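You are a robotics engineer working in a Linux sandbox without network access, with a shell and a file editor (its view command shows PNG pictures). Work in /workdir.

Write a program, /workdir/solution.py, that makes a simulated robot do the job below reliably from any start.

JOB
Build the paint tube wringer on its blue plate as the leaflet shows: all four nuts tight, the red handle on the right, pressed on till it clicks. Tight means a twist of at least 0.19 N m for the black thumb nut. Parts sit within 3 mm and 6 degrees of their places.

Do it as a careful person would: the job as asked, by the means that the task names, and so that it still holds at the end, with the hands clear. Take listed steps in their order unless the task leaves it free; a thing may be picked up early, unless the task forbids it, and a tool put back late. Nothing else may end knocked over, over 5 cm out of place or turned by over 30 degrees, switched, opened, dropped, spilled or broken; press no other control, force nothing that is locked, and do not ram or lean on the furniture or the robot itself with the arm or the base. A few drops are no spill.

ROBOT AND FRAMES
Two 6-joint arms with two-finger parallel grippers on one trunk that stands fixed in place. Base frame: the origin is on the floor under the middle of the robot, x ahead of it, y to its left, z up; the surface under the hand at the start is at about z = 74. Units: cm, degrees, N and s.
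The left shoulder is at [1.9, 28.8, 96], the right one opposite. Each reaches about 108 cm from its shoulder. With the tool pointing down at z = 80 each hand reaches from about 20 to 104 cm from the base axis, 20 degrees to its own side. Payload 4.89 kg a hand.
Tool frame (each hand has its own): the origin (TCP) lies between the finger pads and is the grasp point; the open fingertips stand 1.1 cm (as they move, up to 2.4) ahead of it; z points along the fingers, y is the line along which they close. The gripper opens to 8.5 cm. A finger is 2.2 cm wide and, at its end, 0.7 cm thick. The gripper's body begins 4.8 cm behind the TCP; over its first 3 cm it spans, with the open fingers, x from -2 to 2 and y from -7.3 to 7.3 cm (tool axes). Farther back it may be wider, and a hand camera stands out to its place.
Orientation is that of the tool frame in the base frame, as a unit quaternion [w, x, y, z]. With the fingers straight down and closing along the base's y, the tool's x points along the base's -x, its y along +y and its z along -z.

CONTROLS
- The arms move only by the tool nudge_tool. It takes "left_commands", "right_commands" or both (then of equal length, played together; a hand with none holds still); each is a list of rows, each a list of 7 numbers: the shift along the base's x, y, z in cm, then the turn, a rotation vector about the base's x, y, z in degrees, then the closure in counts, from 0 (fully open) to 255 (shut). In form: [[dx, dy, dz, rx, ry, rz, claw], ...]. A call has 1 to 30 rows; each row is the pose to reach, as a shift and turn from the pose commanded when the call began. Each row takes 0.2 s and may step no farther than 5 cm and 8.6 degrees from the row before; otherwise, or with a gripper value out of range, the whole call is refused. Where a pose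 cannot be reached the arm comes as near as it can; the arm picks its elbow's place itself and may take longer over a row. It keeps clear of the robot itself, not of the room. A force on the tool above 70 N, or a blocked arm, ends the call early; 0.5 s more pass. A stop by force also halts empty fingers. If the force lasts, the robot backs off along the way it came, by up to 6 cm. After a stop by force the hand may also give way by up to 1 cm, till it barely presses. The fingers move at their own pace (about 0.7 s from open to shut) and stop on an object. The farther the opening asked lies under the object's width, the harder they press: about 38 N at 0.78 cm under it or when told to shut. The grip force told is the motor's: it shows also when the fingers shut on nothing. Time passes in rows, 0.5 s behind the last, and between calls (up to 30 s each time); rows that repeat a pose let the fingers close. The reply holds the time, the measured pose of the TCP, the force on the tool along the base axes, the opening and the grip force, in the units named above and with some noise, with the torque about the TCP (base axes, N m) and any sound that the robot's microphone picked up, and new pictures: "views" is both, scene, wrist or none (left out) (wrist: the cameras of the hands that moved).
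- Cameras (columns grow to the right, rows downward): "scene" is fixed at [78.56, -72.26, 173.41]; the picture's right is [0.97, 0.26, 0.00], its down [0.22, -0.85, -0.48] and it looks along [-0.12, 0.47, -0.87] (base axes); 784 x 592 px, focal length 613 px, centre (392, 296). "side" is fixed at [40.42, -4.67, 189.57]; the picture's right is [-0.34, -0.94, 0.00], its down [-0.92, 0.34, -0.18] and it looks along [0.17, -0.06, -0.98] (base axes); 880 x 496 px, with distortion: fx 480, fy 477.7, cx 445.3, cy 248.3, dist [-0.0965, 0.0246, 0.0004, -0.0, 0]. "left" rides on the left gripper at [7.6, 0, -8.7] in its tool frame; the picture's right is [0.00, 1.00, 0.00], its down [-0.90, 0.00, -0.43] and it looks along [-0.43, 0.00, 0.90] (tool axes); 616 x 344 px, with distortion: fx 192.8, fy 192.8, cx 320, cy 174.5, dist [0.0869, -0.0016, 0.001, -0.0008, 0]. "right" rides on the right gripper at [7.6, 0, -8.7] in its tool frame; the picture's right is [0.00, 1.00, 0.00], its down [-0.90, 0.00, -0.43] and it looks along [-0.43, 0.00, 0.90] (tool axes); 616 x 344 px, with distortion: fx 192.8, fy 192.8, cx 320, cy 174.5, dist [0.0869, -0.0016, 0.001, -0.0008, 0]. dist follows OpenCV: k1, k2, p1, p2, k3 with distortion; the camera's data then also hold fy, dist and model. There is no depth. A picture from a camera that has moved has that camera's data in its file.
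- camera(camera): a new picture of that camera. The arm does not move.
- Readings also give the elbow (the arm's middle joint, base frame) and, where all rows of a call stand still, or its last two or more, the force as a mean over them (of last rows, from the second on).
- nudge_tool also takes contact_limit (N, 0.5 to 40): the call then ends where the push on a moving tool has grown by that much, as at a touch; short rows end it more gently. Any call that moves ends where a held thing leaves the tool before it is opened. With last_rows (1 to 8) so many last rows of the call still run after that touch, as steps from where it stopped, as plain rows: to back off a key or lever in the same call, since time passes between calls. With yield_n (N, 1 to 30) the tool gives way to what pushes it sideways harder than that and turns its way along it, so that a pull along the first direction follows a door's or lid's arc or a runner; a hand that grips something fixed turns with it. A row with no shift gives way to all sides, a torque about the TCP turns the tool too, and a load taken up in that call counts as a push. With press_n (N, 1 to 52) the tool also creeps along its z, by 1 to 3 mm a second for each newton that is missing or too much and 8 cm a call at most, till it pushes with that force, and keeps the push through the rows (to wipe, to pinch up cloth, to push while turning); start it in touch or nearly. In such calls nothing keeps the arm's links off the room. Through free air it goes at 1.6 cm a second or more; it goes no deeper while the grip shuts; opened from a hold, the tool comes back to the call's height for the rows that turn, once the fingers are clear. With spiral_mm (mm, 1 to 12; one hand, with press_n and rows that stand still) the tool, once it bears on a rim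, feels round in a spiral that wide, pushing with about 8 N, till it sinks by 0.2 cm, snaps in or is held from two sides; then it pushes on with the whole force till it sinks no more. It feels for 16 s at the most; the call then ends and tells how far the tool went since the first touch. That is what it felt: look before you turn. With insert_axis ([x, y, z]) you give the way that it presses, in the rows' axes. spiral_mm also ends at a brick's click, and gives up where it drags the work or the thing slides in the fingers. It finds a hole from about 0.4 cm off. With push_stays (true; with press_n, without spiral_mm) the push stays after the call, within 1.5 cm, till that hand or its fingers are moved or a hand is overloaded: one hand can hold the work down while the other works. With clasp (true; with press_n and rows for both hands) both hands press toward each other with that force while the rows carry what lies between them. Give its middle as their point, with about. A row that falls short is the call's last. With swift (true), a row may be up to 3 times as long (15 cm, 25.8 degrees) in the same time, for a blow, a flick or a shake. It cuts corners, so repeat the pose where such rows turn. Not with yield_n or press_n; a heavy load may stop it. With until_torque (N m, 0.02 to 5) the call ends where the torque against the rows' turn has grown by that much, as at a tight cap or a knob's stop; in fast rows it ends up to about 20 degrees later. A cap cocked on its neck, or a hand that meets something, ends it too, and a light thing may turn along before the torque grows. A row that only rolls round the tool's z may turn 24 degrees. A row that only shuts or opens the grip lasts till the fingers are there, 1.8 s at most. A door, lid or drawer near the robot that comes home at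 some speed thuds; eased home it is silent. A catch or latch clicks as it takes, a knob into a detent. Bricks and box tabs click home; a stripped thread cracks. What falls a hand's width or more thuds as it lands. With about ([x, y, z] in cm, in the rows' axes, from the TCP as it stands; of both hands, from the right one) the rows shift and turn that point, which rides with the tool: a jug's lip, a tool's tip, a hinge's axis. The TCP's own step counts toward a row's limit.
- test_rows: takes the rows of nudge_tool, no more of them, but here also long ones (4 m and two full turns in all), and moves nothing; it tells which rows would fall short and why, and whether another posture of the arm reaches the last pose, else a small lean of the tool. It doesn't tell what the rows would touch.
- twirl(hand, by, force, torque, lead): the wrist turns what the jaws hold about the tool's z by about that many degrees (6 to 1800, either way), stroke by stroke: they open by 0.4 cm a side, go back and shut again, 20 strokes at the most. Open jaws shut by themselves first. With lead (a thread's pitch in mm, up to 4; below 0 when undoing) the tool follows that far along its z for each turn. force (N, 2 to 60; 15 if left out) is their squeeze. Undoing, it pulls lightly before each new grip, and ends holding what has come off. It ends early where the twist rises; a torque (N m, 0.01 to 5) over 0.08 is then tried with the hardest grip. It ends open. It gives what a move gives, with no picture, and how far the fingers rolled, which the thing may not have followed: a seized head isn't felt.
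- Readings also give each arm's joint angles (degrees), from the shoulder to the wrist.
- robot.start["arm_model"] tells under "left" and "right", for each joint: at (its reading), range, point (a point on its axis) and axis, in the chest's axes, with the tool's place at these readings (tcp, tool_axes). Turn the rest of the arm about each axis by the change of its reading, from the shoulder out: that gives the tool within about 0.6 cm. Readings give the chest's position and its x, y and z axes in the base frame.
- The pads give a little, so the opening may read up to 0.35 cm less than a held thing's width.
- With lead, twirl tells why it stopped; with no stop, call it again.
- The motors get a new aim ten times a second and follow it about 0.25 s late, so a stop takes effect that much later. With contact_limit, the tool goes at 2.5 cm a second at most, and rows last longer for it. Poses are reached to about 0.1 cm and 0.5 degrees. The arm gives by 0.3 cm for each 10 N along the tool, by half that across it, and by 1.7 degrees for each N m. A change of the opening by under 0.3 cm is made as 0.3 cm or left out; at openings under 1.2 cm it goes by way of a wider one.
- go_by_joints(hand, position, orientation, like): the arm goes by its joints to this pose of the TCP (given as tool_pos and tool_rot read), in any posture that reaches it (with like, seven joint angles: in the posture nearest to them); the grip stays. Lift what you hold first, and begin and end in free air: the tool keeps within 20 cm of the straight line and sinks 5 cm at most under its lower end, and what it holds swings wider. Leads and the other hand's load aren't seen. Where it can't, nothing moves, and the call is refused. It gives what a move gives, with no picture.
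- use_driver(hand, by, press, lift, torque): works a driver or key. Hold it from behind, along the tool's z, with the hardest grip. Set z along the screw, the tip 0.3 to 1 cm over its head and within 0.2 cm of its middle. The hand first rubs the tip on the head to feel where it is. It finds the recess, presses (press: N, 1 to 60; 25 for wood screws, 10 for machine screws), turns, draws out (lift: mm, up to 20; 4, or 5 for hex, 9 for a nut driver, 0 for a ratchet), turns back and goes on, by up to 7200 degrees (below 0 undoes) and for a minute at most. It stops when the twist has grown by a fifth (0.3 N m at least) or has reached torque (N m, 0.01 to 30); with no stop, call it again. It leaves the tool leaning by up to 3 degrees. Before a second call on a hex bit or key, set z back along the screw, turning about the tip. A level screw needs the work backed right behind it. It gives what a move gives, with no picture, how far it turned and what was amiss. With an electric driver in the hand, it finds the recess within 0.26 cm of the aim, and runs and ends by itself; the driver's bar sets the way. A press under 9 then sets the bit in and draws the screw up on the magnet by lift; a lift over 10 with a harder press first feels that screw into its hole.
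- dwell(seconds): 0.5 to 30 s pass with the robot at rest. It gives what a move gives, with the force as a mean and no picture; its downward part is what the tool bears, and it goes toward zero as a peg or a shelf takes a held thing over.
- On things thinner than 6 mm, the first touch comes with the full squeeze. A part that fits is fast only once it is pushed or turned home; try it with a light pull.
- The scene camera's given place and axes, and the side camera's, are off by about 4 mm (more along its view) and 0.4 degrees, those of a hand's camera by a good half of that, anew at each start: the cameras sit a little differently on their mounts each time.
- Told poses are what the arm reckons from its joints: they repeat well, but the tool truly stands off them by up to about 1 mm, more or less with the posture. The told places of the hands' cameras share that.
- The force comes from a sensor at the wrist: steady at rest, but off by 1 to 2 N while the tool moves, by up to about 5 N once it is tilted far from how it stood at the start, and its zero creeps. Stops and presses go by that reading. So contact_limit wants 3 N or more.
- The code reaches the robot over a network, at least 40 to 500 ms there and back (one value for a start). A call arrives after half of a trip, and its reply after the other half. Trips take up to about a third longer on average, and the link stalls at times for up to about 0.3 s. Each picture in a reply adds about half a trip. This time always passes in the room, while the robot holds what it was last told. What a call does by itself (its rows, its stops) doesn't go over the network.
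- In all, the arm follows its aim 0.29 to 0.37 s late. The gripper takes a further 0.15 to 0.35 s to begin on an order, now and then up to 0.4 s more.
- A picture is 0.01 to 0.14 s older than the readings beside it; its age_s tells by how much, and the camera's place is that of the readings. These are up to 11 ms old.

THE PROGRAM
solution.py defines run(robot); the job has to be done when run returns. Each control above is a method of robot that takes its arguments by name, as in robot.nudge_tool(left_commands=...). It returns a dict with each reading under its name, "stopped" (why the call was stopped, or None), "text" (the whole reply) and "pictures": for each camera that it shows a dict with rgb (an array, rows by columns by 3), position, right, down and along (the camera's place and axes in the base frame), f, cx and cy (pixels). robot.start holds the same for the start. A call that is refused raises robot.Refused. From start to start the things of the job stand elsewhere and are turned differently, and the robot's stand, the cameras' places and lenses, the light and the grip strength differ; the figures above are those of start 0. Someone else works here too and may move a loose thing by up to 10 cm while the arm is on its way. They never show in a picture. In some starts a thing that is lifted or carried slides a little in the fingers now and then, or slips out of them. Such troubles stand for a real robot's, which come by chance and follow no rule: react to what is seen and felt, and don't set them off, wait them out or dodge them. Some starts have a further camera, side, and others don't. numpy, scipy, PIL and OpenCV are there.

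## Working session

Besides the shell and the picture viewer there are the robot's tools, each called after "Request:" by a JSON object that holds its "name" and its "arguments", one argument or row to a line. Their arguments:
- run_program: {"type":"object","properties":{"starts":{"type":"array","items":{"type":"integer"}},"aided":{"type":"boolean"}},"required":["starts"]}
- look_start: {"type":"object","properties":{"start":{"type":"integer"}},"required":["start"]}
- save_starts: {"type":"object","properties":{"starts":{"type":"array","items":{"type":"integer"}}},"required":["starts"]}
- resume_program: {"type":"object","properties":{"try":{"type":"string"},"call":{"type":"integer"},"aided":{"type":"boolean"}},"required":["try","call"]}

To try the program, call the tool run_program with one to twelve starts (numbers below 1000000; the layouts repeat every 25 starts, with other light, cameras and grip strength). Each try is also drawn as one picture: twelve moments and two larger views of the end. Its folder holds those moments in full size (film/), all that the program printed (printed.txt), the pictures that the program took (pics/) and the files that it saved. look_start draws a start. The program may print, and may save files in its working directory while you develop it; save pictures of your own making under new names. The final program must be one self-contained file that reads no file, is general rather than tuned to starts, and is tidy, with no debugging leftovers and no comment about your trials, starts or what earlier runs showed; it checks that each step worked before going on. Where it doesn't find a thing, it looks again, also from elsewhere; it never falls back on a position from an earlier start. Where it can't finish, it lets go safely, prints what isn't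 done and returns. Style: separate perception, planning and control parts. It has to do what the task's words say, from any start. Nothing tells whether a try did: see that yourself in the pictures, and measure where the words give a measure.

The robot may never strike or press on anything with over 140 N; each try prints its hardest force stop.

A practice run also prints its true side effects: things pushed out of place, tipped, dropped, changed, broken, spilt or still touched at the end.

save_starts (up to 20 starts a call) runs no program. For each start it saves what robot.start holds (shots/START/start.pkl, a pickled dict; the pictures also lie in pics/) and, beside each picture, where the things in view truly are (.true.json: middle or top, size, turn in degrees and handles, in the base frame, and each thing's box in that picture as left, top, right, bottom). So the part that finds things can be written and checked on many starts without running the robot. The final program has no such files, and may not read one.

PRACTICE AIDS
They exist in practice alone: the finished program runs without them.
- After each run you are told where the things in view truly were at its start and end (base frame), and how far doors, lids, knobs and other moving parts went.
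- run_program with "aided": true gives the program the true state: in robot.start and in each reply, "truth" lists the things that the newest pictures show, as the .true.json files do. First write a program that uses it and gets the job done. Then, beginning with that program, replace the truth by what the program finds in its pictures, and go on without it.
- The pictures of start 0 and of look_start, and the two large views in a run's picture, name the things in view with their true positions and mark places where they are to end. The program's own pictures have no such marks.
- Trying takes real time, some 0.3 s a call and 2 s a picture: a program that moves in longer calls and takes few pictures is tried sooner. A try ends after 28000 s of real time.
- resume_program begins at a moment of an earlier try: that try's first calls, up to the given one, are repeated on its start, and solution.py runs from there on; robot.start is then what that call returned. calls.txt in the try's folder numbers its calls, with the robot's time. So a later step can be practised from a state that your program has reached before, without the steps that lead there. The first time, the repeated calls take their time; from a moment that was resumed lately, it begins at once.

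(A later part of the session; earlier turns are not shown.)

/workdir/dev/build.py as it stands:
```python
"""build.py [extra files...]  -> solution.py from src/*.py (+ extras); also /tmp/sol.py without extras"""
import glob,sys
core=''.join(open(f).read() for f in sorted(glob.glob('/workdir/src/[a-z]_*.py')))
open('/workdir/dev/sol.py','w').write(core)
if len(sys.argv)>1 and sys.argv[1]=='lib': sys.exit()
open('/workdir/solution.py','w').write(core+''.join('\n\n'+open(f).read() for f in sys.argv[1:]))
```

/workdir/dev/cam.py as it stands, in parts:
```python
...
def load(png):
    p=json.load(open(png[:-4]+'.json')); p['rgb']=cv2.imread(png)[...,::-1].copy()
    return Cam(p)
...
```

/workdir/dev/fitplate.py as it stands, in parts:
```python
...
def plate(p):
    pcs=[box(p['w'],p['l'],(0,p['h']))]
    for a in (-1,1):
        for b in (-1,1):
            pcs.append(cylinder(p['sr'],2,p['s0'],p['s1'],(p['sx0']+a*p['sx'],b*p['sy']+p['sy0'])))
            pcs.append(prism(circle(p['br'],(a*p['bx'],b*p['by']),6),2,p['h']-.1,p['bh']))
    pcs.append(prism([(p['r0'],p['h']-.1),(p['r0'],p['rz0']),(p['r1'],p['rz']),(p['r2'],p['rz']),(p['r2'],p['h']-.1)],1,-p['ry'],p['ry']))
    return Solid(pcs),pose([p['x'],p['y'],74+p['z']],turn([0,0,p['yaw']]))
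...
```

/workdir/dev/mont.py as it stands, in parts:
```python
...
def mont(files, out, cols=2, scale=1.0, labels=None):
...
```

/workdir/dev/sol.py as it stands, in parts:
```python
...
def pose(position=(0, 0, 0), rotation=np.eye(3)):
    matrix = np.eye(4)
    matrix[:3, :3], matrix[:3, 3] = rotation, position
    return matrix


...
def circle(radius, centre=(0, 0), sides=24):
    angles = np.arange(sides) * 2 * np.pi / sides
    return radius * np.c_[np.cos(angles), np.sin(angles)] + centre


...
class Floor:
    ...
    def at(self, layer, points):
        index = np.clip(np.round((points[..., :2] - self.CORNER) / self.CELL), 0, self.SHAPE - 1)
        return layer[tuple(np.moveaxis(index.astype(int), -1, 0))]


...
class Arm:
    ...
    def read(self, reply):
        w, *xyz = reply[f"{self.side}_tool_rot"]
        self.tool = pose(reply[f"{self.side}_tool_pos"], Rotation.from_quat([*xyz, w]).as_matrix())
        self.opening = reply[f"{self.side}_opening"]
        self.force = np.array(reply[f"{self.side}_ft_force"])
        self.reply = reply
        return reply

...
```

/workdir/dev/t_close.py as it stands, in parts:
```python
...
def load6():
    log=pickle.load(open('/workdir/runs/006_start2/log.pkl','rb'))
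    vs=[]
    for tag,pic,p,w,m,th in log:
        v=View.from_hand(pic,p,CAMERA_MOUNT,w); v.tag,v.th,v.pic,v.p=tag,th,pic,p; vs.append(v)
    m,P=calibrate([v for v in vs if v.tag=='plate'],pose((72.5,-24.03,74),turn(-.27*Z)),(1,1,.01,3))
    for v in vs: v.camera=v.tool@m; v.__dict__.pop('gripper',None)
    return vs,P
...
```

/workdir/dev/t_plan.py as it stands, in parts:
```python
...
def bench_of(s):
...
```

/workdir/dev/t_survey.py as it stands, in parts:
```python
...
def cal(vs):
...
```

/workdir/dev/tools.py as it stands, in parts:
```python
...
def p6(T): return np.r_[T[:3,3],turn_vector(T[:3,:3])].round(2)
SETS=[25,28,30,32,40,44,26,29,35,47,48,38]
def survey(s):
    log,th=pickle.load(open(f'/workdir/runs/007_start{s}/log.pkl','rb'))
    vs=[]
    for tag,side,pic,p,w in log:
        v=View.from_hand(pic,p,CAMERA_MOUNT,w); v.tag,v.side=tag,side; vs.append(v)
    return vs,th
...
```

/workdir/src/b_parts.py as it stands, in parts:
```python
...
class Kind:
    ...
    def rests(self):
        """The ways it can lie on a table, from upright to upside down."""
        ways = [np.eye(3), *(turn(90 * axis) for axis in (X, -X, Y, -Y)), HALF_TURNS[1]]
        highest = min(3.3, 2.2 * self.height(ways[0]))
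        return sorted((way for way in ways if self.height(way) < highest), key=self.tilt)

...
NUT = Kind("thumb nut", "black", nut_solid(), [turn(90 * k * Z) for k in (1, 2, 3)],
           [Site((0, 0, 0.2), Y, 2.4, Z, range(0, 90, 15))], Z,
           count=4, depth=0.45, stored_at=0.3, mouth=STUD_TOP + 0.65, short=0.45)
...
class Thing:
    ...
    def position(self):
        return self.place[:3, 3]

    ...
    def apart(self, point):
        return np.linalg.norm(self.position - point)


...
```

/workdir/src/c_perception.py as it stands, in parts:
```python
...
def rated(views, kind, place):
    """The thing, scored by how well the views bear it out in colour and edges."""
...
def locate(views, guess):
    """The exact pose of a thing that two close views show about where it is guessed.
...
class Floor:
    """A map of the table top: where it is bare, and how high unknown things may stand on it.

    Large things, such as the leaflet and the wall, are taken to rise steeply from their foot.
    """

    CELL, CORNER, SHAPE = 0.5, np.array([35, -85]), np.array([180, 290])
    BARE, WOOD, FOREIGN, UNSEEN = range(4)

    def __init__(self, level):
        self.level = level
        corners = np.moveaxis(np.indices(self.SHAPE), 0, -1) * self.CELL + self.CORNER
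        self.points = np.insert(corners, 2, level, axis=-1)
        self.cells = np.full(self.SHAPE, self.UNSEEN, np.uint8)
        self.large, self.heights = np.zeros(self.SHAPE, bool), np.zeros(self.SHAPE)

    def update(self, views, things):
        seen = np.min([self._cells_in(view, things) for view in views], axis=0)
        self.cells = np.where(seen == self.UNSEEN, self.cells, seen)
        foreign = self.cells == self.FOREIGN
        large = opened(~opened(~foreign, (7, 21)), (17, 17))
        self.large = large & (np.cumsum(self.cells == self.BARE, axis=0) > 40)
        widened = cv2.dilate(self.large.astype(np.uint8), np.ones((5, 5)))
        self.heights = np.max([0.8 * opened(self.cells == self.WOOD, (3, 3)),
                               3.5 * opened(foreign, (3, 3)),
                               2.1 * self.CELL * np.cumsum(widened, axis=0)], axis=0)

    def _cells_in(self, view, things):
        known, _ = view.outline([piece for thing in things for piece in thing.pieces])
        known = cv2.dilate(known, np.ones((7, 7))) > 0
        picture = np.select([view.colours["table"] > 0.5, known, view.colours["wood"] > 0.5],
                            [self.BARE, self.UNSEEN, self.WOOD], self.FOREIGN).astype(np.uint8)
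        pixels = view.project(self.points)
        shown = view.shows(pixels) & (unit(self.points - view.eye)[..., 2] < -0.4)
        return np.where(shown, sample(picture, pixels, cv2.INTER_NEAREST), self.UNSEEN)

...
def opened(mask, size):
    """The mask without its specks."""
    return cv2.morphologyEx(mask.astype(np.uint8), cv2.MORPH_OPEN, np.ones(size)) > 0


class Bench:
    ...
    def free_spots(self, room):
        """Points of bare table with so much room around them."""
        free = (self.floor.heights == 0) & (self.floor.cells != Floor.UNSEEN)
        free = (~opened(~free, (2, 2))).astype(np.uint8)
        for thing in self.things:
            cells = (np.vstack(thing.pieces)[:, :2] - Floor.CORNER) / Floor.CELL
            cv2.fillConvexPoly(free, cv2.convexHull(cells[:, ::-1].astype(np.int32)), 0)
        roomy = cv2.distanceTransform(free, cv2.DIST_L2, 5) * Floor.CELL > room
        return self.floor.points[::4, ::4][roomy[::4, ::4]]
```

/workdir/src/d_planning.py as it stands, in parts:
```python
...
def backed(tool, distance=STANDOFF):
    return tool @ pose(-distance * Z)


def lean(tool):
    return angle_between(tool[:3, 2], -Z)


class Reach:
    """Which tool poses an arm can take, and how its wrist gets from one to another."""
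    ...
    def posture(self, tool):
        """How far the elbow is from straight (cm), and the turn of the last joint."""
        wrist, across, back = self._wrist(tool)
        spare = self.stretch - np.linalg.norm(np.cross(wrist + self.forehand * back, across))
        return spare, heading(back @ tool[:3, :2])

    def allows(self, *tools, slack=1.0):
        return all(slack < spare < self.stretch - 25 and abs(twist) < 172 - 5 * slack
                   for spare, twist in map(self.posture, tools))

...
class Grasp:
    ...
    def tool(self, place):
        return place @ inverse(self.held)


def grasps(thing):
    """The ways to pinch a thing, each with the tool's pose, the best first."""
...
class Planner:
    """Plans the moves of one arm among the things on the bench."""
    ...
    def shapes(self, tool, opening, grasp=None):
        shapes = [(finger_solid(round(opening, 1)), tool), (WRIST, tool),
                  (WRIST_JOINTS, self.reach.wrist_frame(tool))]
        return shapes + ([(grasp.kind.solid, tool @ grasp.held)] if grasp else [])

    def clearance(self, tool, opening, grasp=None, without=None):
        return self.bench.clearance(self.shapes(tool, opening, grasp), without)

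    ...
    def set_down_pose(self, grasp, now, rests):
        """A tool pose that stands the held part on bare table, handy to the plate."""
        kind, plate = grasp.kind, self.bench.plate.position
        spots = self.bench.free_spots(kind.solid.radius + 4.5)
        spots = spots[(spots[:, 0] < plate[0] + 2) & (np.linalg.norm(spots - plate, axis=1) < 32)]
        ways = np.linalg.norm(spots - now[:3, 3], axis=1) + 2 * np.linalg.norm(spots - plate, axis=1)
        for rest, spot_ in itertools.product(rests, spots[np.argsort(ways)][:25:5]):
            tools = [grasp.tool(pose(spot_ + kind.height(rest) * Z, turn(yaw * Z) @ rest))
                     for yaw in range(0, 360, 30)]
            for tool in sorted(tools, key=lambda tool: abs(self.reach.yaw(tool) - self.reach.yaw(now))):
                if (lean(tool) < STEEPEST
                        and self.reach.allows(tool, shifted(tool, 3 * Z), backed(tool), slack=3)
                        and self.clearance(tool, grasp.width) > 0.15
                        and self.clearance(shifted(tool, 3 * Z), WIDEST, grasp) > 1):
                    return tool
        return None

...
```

```bash
cd /workdir && sed -i 's/if self.height(way) < highest), key=self.tilt)/if self.height(way) <= highest), key=self.tilt)/' src/b_parts.py && python dev/build.py lib
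time (python dev/t_plan.py 25 28 30 32 40 44 > /tmp/o1 2>&1 &  python dev/t_plan.py 26 29 35 47 48 38 > /tmp/o2 2>&1; wait); cat /tmp/o1 /tmp/o2
```

```text
== 25 ['plate', 'board', 'cradle'] 17 []
   bronze block [56. -9. 75.] relay right to [ 59. -17.] lean 0 open+1.2 w2.8 tips 0.60 view 0 t0.4
   bronze block [72.  3. 75.] relay left to [65.  3.] lean 0 open+1.2 w2.8 tips 0.60 view 0 t0.3
   black spacer [88. 16. 75.] relay left to [65.  3.] lean 0 open+1.2 w2.8 tips 0.75 view 0 t0.4
   white block [76. 18. 75.] relay left to [65.  3.] lean 0 open+1.2 w2.4 tips 0.00 view 0 t0.2
   thumb nut [ 74. -46.  75.] relay right to [ 59. -17.] lean 38 open+1.2 w2.4 tips 0.10 view 0 t1.0
== 28 ['plate', 'board', 'cradle'] 17 []
   cheek [ 95. -23.  77.] relay right to [ 63. -26.] lean 0 open+1.2 w1.6 tips -0.85 view 15 t0.3
   bronze block [87. -5. 75.] relay right to [79. -3.] lean 0 open+1.2 w2.8 tips 0.45 view 0 t0.3
   bronze block [ 95. -12.  75.] relay right to [79. -3.] lean 10 open+1.2 w2.4 tips -0.45 view 15 t0.4
Traceback (most recent call last):
  File "/workdir/dev/t_plan.py", line 41, in <module>
    D=P.set_down_pose(G,T,kind.rests[:1]); P.route(shifted(T,2*Z),shifted(D,3*Z),G.width,G); note='relay %s to %s'%(side,D[:2,3].round(0))
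                                                                  ~~~~~~~^^^^^^^
  File "/workdir/dev/sol.py", line 53, in shifted
    return pose(matrix[:3, 3] + shift, matrix[:3, :3])
                ~~~~~~^^^^^^^
TypeError: 'NoneType' object is not subscriptable
== 26 ['plate', 'board', 'cradle'] 17 []
   cheek [89. 30. 77.] relay left to [59.  7.] lean 0 open+0.9 w7.6 tips -0.65 view 0 t0.2
   bronze block [ 61. -12.  75.] relay right to [59. -3.] lean 0 open+1.2 w2.8 tips 0.60 view 0 t0.4
   bronze block [76. 21. 75.] relay left to [73. 13.] lean 0 open+1.2 w2.8 tips 0.60 view 0 t0.2
   white block [68. 25. 75.] relay left to [61.  3.] lean 0 open+1.2 w2.8 tips 0.45 view 0 t0.3
   white block [71.  5. 75.] relay left to [63.  5.] lean 0 open+1.2 w2.8 tips 0.60 view 0 t0.4
== 29 ['plate', 'board', 'cradle'] 17 []
   cheek [86.  2. 77.] relay left to [ 59. -13.] lean 0 open+0.9 w7.6 tips -0.65 view 0 t0.3
   cheek [95. -7. 77.] relay right to [ 59. -15.] lean 20 open+0.9 w7.6 tips -0.75 view 15 t0.3
   bronze block [74. 10. 75.] relay left to [ 63. -13.] lean 0 open+1.2 w2.8 tips -0.30 view 0 t0.4
   bronze block [76.  2. 75.] relay left to [83. -3.] lean 0 open+1.2 w2.8 tips 0.45 view 0 t0.3
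   black spacer [ 70. -20.  75.] relay right to [ 63. -17.] lean 0 open+1.2 w2.8 tips 0.75 view 0 t0.5
   black spacer [83. 18. 75.] relay left to [83. -3.] lean 0 open+1.2 w2.8 tips 0.75 view 0 t0.4
   white block [96.  7. 75.] relay left to [83. -2.] lean 20 open+1.2 w2.8 tips 0.00 view 15 t0.3
== 35 ['plate', 'board', 'cradle'] 17 []
   cheek [81. 12. 77.] relay left to [67. 15.] lean 0 open+0.9 w7.6 tips -0.65 view 0 t0.2
   bronze block [65.  4. 75.] relay left to [73.  7.] lean 0 open+1.2 w2.8 tips -0.30 view 0 t0.6
   bronze block [79. 20. 75.] relay left to [73.  7.] lean 0 open+1.2 w2.8 tips 0.45 view 0 t0.3
Traceback (most recent call last):
  File "/workdir/dev/t_plan.py", line 41, in <module>
    D=P.set_down_pose(G,T,kind.rests[:1]); P.route(shifted(T,2*Z),shifted(D,3*Z),G.width,G); note='relay %s to %s'%(side,D[:2,3].round(0))
                                                                  ~~~~~~~^^^^^^^
  File "/workdir/dev/sol.py", line 53, in shifted
    return pose(matrix[:3, 3] + shift, matrix[:3, :3])
                ~~~~~~^^^^^^^
TypeError: 'NoneType' object is not subscriptable
real	2m9.315s
user	3m40.874s
sys	0m0.554s
```

```bash
cd /workdir && cat > /tmp/t.py <<'E'
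import sys; sys.path.insert(0,'/workdir/dev')
from t_plan import *
for s,c in ((25,(56,-9,75)),(25,(72,3,75)),(26,(61,-12,75)),(29,(70,-20,75)),(35,(65,4,75)),(29,(74,10,75))):
    B,th=bench_of(s); P=Planner(B,Reach(st,'right')); x=min(B.loose,key=lambda t:t.apart(c)); print(s,x.kind.name,p6(x.place))
    for cost,g,T in [e for e in grasps(x) if e[1].fit_for_seat][:3]:
        print('  ',round(cost),P.reach.allows(T),np.round(P.reach.posture(T)),'%.2f'%P.clearance(T,g.width,without=x),[round(P.clearance(backed(T,b),g.opening),2) for b in (0,2,4)],B.floor.at(B.floor.heights,x.position[:2]+circle(2,sides=8)))
E
python /tmp/t.py
```

```text
25 bronze block [ 56.07  -8.98  74.83  -0.     0.   137.71]
   0 True [ 33. -63.] -0.32 [np.float64(0.59), np.float64(0.85), 2.0] [0. 0. 0. 0. 0. 0. 0. 0.]
   0 True [ 33. 117.] -0.32 [np.float64(0.59), np.float64(0.85), 2.0] [0. 0. 0. 0. 0. 0. 0. 0.]
   0 True [ 33. 117.] -0.32 [np.float64(0.59), np.float64(0.85), 2.0] [0. 0. 0. 0. 0. 0. 0. 0.]
25 bronze block [72.4   2.82 74.85 -0.   -0.   97.88]
   0 True [  13. -107.] -0.29 [np.float64(-0.19), np.float64(0.85), 2.0] [0. 0. 0. 0. 0. 0. 0. 0.]
   0 True [13. 73.] -0.29 [np.float64(-0.19), np.float64(0.85), 2.0] [0. 0. 0. 0. 0. 0. 0. 0.]
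   0 True [13. 73.] -0.29 [np.float64(-0.19), np.float64(0.85), 2.0] [0. 0. 0. 0. 0. 0. 0. 0.]
26 bronze block [ 60.61 -11.68  74.8    0.    -0.    80.  ]
   0 True [  30. -117.] -0.35 [np.float64(0.55), np.float64(0.85), 2.0] [0. 0. 0. 0. 0. 0. 0. 0.]
   0 True [30. 63.] -0.35 [np.float64(0.55), np.float64(0.85), 2.0] [0. 0. 0. 0. 0. 0. 0. 0.]
   0 True [30. 63.] -0.35 [np.float64(0.55), np.float64(0.85), 2.0] [0. 0. 0. 0. 0. 0. 0. 0.]
29 black spacer [ 69.51 -19.63  75.31  -0.     0.    79.16]
   0 True [  25. -109.] -1.94 [np.float64(0.6), np.float64(0.95), 2.0] [0. 0. 0. 0. 0. 0. 0. 0.]
   0 True [25. 71.] -1.94 [np.float64(0.6), np.float64(0.95), 2.0] [0. 0. 0. 0. 0. 0. 0. 0.]
   0 True [25. 71.] -1.94 [np.float64(0.6), np.float64(0.95), 2.0] [0. 0. 0. 0. 0. 0. 0. 0.]
35 bronze block [ 64.55   4.1   74.82  -0.     0.   164.9 ]
   0 True [ 18. -43.] -0.32 [np.float64(0.58), np.float64(0.85), 2.0] [0. 0. 0. 0. 0. 0. 0. 0.]
   0 True [ 18. 137.] -0.32 [np.float64(0.58), np.float64(0.85), 2.0] [0. 0. 0. 0. 0. 0. 0. 0.]
   0 True [ 18. 137.] -0.32 [np.float64(0.58), np.float64(0.85), 2.0] [0. 0. 0. 0. 0. 0. 0. 0.]
29 bronze block [ 74.04   9.75  74.78  -0.    -0.   165.6 ]
   0 True [  7. -43.] -0.37 [np.float64(0.53), np.float64(0.85), 2.0] [0. 0. 0. 0. 0. 0. 0. 0.]
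   0 True [  7. 137.] -0.37 [np.float64(0.53), np.float64(0.85), 2.0] [0. 0. 0. 0. 0. 0. 0. 0.]
   0 True [  7. 137.] -0.37 [np.float64(0.53), np.float64(0.85), 2.0] [0. 0. 0. 0. 0. 0. 0. 0.]
```

```bash
cd /workdir && python - <<'E'
p='/workdir/src/c_perception.py'; s=open(p).read()
s=s.replace("BARE, WOOD, FOREIGN, UNSEEN = range(4)","BARE, WOOD, FOREIGN, COVERED, UNSEEN = range(5)")
s=s.replace('''        self.cells = np.where(seen == self.UNSEEN, self.cells, seen)
''','''        kept = (seen == self.UNSEEN) | (seen == self.COVERED) & (self.large | (self.cells == self.BARE))
        self.cells = np.where(kept, self.cells, seen)
''').replace("[self.BARE, self.UNSEEN, self.WOOD]","[self.BARE, self.COVERED, self.WOOD]")
s=s.replace("(self.floor.cells != Floor.UNSEEN)","(self.floor.cells < Floor.COVERED)")
open(p,'w').write(s)
p='/workdir/src/d_planning.py'; s=open(p).read()
a=s.index("        spots = self.bench.free_spots"); b=s.index("            tools = [grasp.tool(pose(spot_")
s=s[:a]+'''        spots = self.bench.free_spots(kind.solid.radius + 4.5)
        spots = spots[(spots[:, 0] < plate[0] + 2) & (np.linalg.norm(spots - plate, axis=1) < 35)]
        ways = np.linalg.norm(spots - now[:3, 3], axis=1) + 2 * np.linalg.norm(spots - plate, axis=1)
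        apart = []
        for point in spots[np.argsort(ways)]:
            if len(apart) < 8 and all(np.linalg.norm(point - other) > 5 for other in apart):
                apart.append(point)
        for rest, point in itertools.product(rests, apart):
'''+s[b:].replace("spot_","point")
open(p,'w').write(s)
E
python dev/build.py lib; rm /tmp/bench*.pkl
time (python dev/t_plan.py 25 28 30 32 40 44 > /tmp/o1 2>&1 &  python dev/t_plan.py 26 29 35 47 48 38 > /tmp/o2 2>&1; wait); cat /tmp/o1 /tmp/o2
```

```text
== 25 ['plate', 'board', 'cradle'] 17 []
   black spacer [88. 16. 75.] relay left to [65.  3.] lean 0 open+1.2 w2.4 tips -0.10 view 0 t0.3
   white block [76. 18. 75.] relay left to [65.  3.] lean 0 open+1.2 w2.4 tips 0.00 view 0 t0.3
   thumb nut [ 74. -46.  75.] relay right to [ 59. -17.] lean 38 open+1.2 w2.4 tips 0.10 view 0 t1.1
== 28 ['plate', 'board', 'cradle'] 17 []
   cheek [ 95. -23.  77.] relay right to [ 63. -26.] lean 0 open+1.2 w1.6 tips -0.85 view 15 t0.3
   bronze block [ 95. -12.  75.] relay right to [79. -3.] lean 10 open+1.2 w2.4 tips -0.45 view 15 t0.4
   white block [99. 12. 75.] NO GRASP t1.2
   white block [89. 15. 75.] relay left to [79. -3.] lean 10 open+1.2 w2.4 tips 0.30 view 0 t0.3
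   thumb nut [ 77. -56.  75.]  lean 57 open+1.2 w2.4 tips 0.10 view 0 t0.4
   red handle [ 99. -58.  76.]  lean 9 open+1.2 w5.8 tips 0.30 view 15 t0.6
== 30 ['plate', 'board', 'cradle'] 17 []
   cheek [92. 18. 77.] relay left to [69.  5.] lean 0 open+0.9 w7.6 tips -0.65 view 0 t0.2
   thumb nut [ 56. -45.  75.]  lean 17 open+1.2 w2.4 tips -0.05 view 0 t0.5
   thumb nut [ 64. -54.  75.]  lean 46 open+1.2 w2.4 tips -0.05 view 0 t0.5
== 32 ['plate', 'board', 'cradle'] 17 []
   thumb nut [ 72. -56.  75.]  lean 19 open+1.2 w2.4 tips -0.05 view 0 t0.5
   red handle [ 97. -59.  76.]  lean 6 open+1.2 w5.8 tips 0.30 view 15 t0.5
== 40 ['plate', 'board', 'cradle'] 17 []
   bronze block [73. 25. 75.] relay left to [59. -3.] lean 0 open+1.2 w2.4 tips 0.50 view 0 t0.2
   white block [86. 13. 75.] relay left to [59. -5.] lean 0 open+1.2 w2.4 tips 0.00 view 0 t0.3
   thumb nut [ 60. -45.  75.]  lean 50 open+1.2 w2.4 tips 0.25 view 0 t0.3
== 44 ['plate', 'board', 'cradle'] 17 []
   bronze block [87.  9. 75.] relay left to [73.  7.] lean 0 open+1.2 w2.4 tips 0.50 view 0 t0.2
   black spacer [89.  2. 75.] relay left to [73.  7.] lean 10 open+1.2 w2.4 tips 0.75 view 15 t0.4
   black spacer [77. 30. 75.] relay left to [73.  7.] lean 0 open+1.2 w2.4 tips -0.10 view 0 t0.4
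   thumb nut [ 67. -48.  75.] NO GRASP t11.2
== 26 ['plate', 'board', 'cradle'] 17 []
   cheek [89. 30. 77.] relay left to [59.  7.] lean 0 open+0.9 w7.6 tips -0.65 view 0 t0.2
   bronze block [76. 21. 75.] relay left to [73. 13.] lean 0 open+1.2 w2.4 tips 0.50 view 0 t0.2
   white block [68. 25. 75.] relay left to [61.  3.] lean 0 open+1.2 w2.4 tips 0.00 view 0 t0.2
== 29 ['plate', 'board', 'cradle'] 17 []
   cheek [86.  2. 77.] relay left to [ 59. -13.] lean 0 open+0.9 w7.6 tips -0.65 view 0 t0.2
   cheek [95. -7. 77.] relay right to [ 59. -15.] lean 20 open+0.9 w7.6 tips -0.75 view 15 t0.3
   black spacer [83. 18. 75.] relay left to [83.  9.] lean 0 open+1.2 w2.4 tips -0.10 view 0 t0.4
   white block [96.  7. 75.] relay left to [83. -2.] lean 20 open+1.2 w2.8 tips 0.00 view 15 t0.4
== 35 ['plate', 'board', 'cradle'] 17 []
   cheek [81. 12. 77.] relay left to [67. 15.] lean 0 open+0.9 w7.6 tips -0.65 view 0 t0.2
   bronze block [79. 20. 75.] relay left to [73.  7.] lean 0 open+1.2 w2.4 tips 0.50 view 0 t0.2
   black spacer [92. 23. 75.] relay left to [73.  7.] lean 10 open+1.2 w2.4 tips 0.75 view 0 t0.4
   white block [78. 33. 75.] relay left to [73.  7.] lean 0 open+1.2 w2.4 tips 0.00 view 0 t0.2
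== 47 ['plate', 'board', 'cradle'] 17 []
   bronze block [87.  7. 75.] relay left to [71.  3.] lean 0 open+1.2 w2.4 tips 0.50 view 0 t0.3
   black spacer [83. 19. 75.] relay left to [71.  3.] lean 0 open+1.2 w2.4 tips -0.10 view 0 t0.3
   white block [107.  13.  75.] NO GRASP t1.2
== 48 ['plate', 'board', 'cradle'] 17 []
   cheek [103.  12.  77.] relay left to [83. 11.] lean 30 open+0.9 w7.6 tips -0.64 view 30 t0.2
   white block [93. 18. 75.] relay left to [73. -5.] lean 10 open+1.2 w2.8 tips 0.30 view 0 t0.3
== 38 ['plate', 'board', 'cradle'] 17 []
   cheek [79. 15. 77.] relay left to [57.  1.] lean 0 open+0.9 w7.6 tips -0.65 view 0 t0.3
   bronze block [85.  9. 75.] relay left to [67.  7.] lean 0 open+1.2 w2.4 tips 0.50 view 0 t0.2
   bronze block [92. 27. 75.] relay left to [67.  7.] lean 10 open+1.2 w2.4 tips 0.30 view 0 t0.3
   black spacer [75. 31. 75.] relay left to [65.  7.] lean 0 open+1.2 w2.4 tips -0.10 view 0 t0.3
real	4m12.042s
user	7m47.618s
sys	0m0.747s
```

```bash
cd /workdir && cat > /tmp/t.py <<'E'
import sys; sys.path.insert(0,'/workdir/dev')
from t_plan import *
for s,c,side in ((28,(99,12,75),'left'),(47,(107,13,75),'left'),(44,(67,-48,75),'right'),(25,(74,-46,75),'right')):
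    B,th=bench_of(s); P=Planner(B,Reach(st,side)); x=min(B.loose,key=lambda t:t.apart(c)); print(s,x.kind.name,p6(x.place),'axis',x.place[:3,2].round(2))
    seen=set(); n=0
    for cost,g,T in grasps(x):
        key=tuple(T[:3,:3].round(2).ravel())
        if key in seen or (x.kind is not NUT and P.reach.posture(T)[0]<-2): continue
        seen.add(key); n+=1
        if n>12: break
        print('  ',round(cost),'lean %.0f w%.1f'%(lean(T),g.width),np.round(P.reach.posture(T),1),'%.2f'%P.clearance(T,g.width,without=x),[round(float(B.clearance([sh])),2) for sh in P.shapes(T,g.opening)],[round(float(P.clearance(backed(T,b),g.opening)),2) for b in (2,4)])
E
python /tmp/t.py
```

```text
28 white block [ 99.38  11.58  74.69  -0.    -0.   159.11] axis [-0. -0.  1.]
   15 lean 10 w2.4 [ -1.3 -11. ] -0.08 [0.02, 2.0, 2.0] [0.6, 2.0]
   15 lean 10 w2.4 [ -1.3 169. ] -0.08 [0.02, 2.0, 2.0] [0.6, 2.0]
   30 lean 20 w2.4 [  2.7 -11.1] -10.79 [-0.14, 2.0, -10.79] [-10.48, -8.97]
   30 lean 20 w2.4 [  2.7 168.9] -10.79 [-0.14, 2.0, -10.79] [-10.48, -8.97]
   45 lean 30 w2.4 [  6.  -10.7] -12.31 [-0.27, 2.0, -12.31] [-8.48, -4.65]
   45 lean 30 w2.4 [  6.  169.3] -12.31 [-0.27, 2.0, -12.31] [-8.48, -4.65]
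   60 lean 40 w2.4 [ 8.5 -9.9] -10.30 [-0.36, 0.76, -10.3] [-5.8, -1.7]
   60 lean 40 w2.4 [  8.5 170.1] -10.30 [-0.36, 2.0, -10.3] [-5.8, -1.7]
   75 lean 50 w2.4 [ 9.8 -8.7] -10.92 [-0.41, -0.76, -10.92] [-6.48, -1.23]
   75 lean 50 w2.4 [  9.8 171.3] -10.92 [-0.41, 1.44, -10.92] [-6.48, -1.23]
   90 lean 60 w2.4 [10.1 -7. ] -12.89 [-0.43, -3.1, -12.89] [-8.74, -3.54]
   90 lean 60 w2.4 [ 10.1 173. ] -12.89 [-0.43, 0.27, -12.89] [-8.74, -3.54]
47 white block [107.01  13.12  74.68  -0.    -0.   148.13] axis [-0. -0.  1.]
   45 lean 30 w2.4 [ -1.2 -23.3] -18.17 [-0.29, 2.0, -18.17] [-17.34, -15.6]
   45 lean 30 w2.4 [ -1.2 156.7] -18.17 [-0.29, 2.0, -18.17] [-17.34, -15.6]
   60 lean 40 w2.4 [  1.2 -21.7] -22.58 [-0.38, 1.61, -22.58] [-20.3, -16.54]
   60 lean 40 w2.4 [  1.2 158.3] -22.58 [-0.38, 2.0, -22.58] [-20.3, -16.54]
   75 lean 50 w2.4 [  2.5 -19.2] -24.67 [-0.44, -0.78, -24.67] [-20.22, -15.78]
   75 lean 50 w2.4 [  2.5 160.8] -24.67 [-0.44, 2.0, -24.67] [-20.22, -15.78]
   90 lean 60 w2.4 [  2.7 -15.7] -27.74 [-0.45, -3.13, -27.74] [-23.38, -18.38]
   90 lean 60 w2.4 [  2.7 164.3] -27.74 [-0.45, 1.81, -27.74] [-23.38, -18.38]
44 thumb nut [  67.41  -48.29   75.05 -111.9   102.85   18.72] axis [ 0.13  0.49 -0.86]
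   120 lean 60 w2.4 [22.7 58.5] -0.33 [-0.38, 0.66, 2.0] [-0.24, 0.64]
   120 lean 60 w2.4 [  22.7 -121.5] -2.87 [-0.38, -2.87, 2.0] [-2.35, -1.93]
   120 lean 61 w2.4 [29.5 79.1] -0.53 [-0.56, 0.8, 2.0] [-0.38, 0.43]
   120 lean 61 w2.4 [  29.5 -100.9] -3.47 [-0.56, -3.47, 2.0] [-2.5, -1.92]
   120 lean 61 w2.4 [15.3 46.2] -0.54 [-0.57, -0.22, 2.0] [-0.34, 0.38]
   120 lean 61 w2.4 [  15.3 -133.8] -3.49 [-0.57, -3.49, 2.0] [-2.51, -1.91]
   125 lean 50 w2.4 [  24.6 -112.6] -2.32 [-0.35, -2.32, 2.0] [-1.39, -0.07]
   125 lean 50 w2.4 [24.6 67.4] -0.30 [-0.35, 1.74, 2.0] [0.06, 1.08]
   125 lean 51 w2.4 [31.1 85.3] -0.53 [-0.55, 2.0, 2.0] [-0.2, 0.75]
   125 lean 51 w2.4 [ 31.1 -94.7] -2.29 [-0.55, -2.29, 2.0] [-1.52, 0.15]
   126 lean 51 w2.4 [  17.6 -125.4] -2.00 [-0.55, -2.0, 2.0] [-1.51, -0.52]
   126 lean 51 w2.4 [17.6 54.6] -0.54 [-0.55, 1.1, 2.0] [-0.06, 0.97]
25 thumb nut [ 73.85 -46.26  75.12  -2.74  48.01  -2.14] axis [0.74 0.03 0.67]
   24 lean 48 w2.4 [   1.9 -171.1] -0.38 [0.36, -0.38, 2.0] [-0.42, 0.74]
   24 lean 48 w2.4 [   1.9 -156.1] -0.04 [-0.09, 0.05, 2.0] [1.2, 1.8]
   24 lean 48 w2.4 [   1.9 -141.1] -0.30 [-0.46, 0.16, 2.0] [0.88, 2.0]
   24 lean 48 w2.4 [   1.9 -126.1] -0.46 [-0.71, -0.04, 2.0] [0.62, 1.96]
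   24 lean 48 w2.4 [   1.9 -111.1] -0.52 [-0.84, 0.12, 2.0] [0.5, 1.83]
   24 lean 48 w2.4 [  1.9 -96.1] -0.46 [-0.83, -0.27, 2.0] [0.51, 1.85]
   24 lean 48 w2.4 [1.9 8.9] 0.30 [0.36, 2.0, 2.0] [1.2, 2.0]
   24 lean 48 w2.4 [ 1.9 23.9] -0.04 [-0.09, 2.0, 2.0] [1.2, 2.0]
   24 lean 48 w2.4 [ 1.9 38.9] -0.30 [-0.46, 2.0, 2.0] [0.88, 2.0]
   24 lean 48 w2.4 [ 1.9 53.9] -0.46 [-0.71, 2.0, 2.0] [0.62, 1.96]
   24 lean 48 w2.4 [ 1.9 68.9] -0.52 [-0.84, 2.0, 2.0] [0.5, 1.83]
   24 lean 48 w2.4 [ 1.9 83.9] -0.46 [-0.83, 2.0, 2.0] [0.51, 1.85]
```

```bash
cd /workdir && python - <<'E'
p='/workdir/src/c_perception.py'; s=open(p).read()
s=s.replace('''        large = opened(~opened(~foreign, (7, 21)), (17, 17))
''','''        dense = cv2.blur(foreign + 0.5 * (self.cells == self.WOOD), (41, 13)) > 0.8
        large = ~opened(~foreign, (7, 21)) & (cv2.dilate(np.uint8(dense), np.ones((13, 41))) > 0)
''').replace("cv2.dilate(self.large.astype(np.uint8), np.ones((5, 5)))","cv2.dilate(np.uint8(self.large), np.ones((5, 5)))")
open(p,'w').write(s)
E
python dev/build.py lib; cat > /tmp/t.py <<'E'
import sys; sys.path.insert(0,'/workdir/dev')
from t_plan import *
from t_survey import cal
ims=[]
for s in SETS:
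    B,th=bench_of(s); F=B.floor; F._cells_in=lambda v,t: np.full(F.SHAPE,4,np.uint8); F.update([0],[]); del F._cells_in
    d=list(pickle.load(open(f'/tmp/bench{s}.pkl','rb'))); d[2]=F; pickle.dump(d,open(f'/tmp/bench{s}.pkl','wb'))
    ims.append(cv2.applyColorMap(np.clip(np.sqrt(F.heights)*50,0,255).astype(np.uint8),cv2.COLORMAP_JET)[::-1,::-1].copy())
mont(ims,'/tmp/a.png',4,labels=[str(s) for s in SETS])
s=44; vs,th=survey(s); P=cal(vs); L=[v for v in vs if v.tag=='lean']; V=[L[0],L[2]]
B,th=bench_of(s); x=min(B.loose,key=lambda t:t.apart((67,-48,75)))
a=rated(V,NUT,x.place); print(a.score,a.evidence)
b=locate(V,a); print(b.score,b.evidence,b.place[:3,2],b.position-a.position)
E
sed -i 's/v.camera=v.tool@(m if v.side==.right. else ml); v.__dict__.pop(.gripper.,None)/v.camera=v.tool@(m if v.side=="right" else ml); v.__dict__.pop("hidden",None)/' dev/t_survey.py; sed -i "s/pop('gripper',None)/pop('hidden',None)/" dev/t_close.py; python /tmp/t.py
```

```text
plates [([77.8, -9.35, 0.32], np.float64(0.59))]
[77.5  -9.02 74.   -0.    0.    0.01] [ 0.24 -0.28 -0.12  0.03  0.18  0.29] [ 0.04  0.07 -0.26  0.22 -0.04  0.02]
0.5872766516334919 22.51026076076557
0.7211262284706785 63.786296876483625 [-0.119 -0.78   0.614] [0.006 0.178 0.137]
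```

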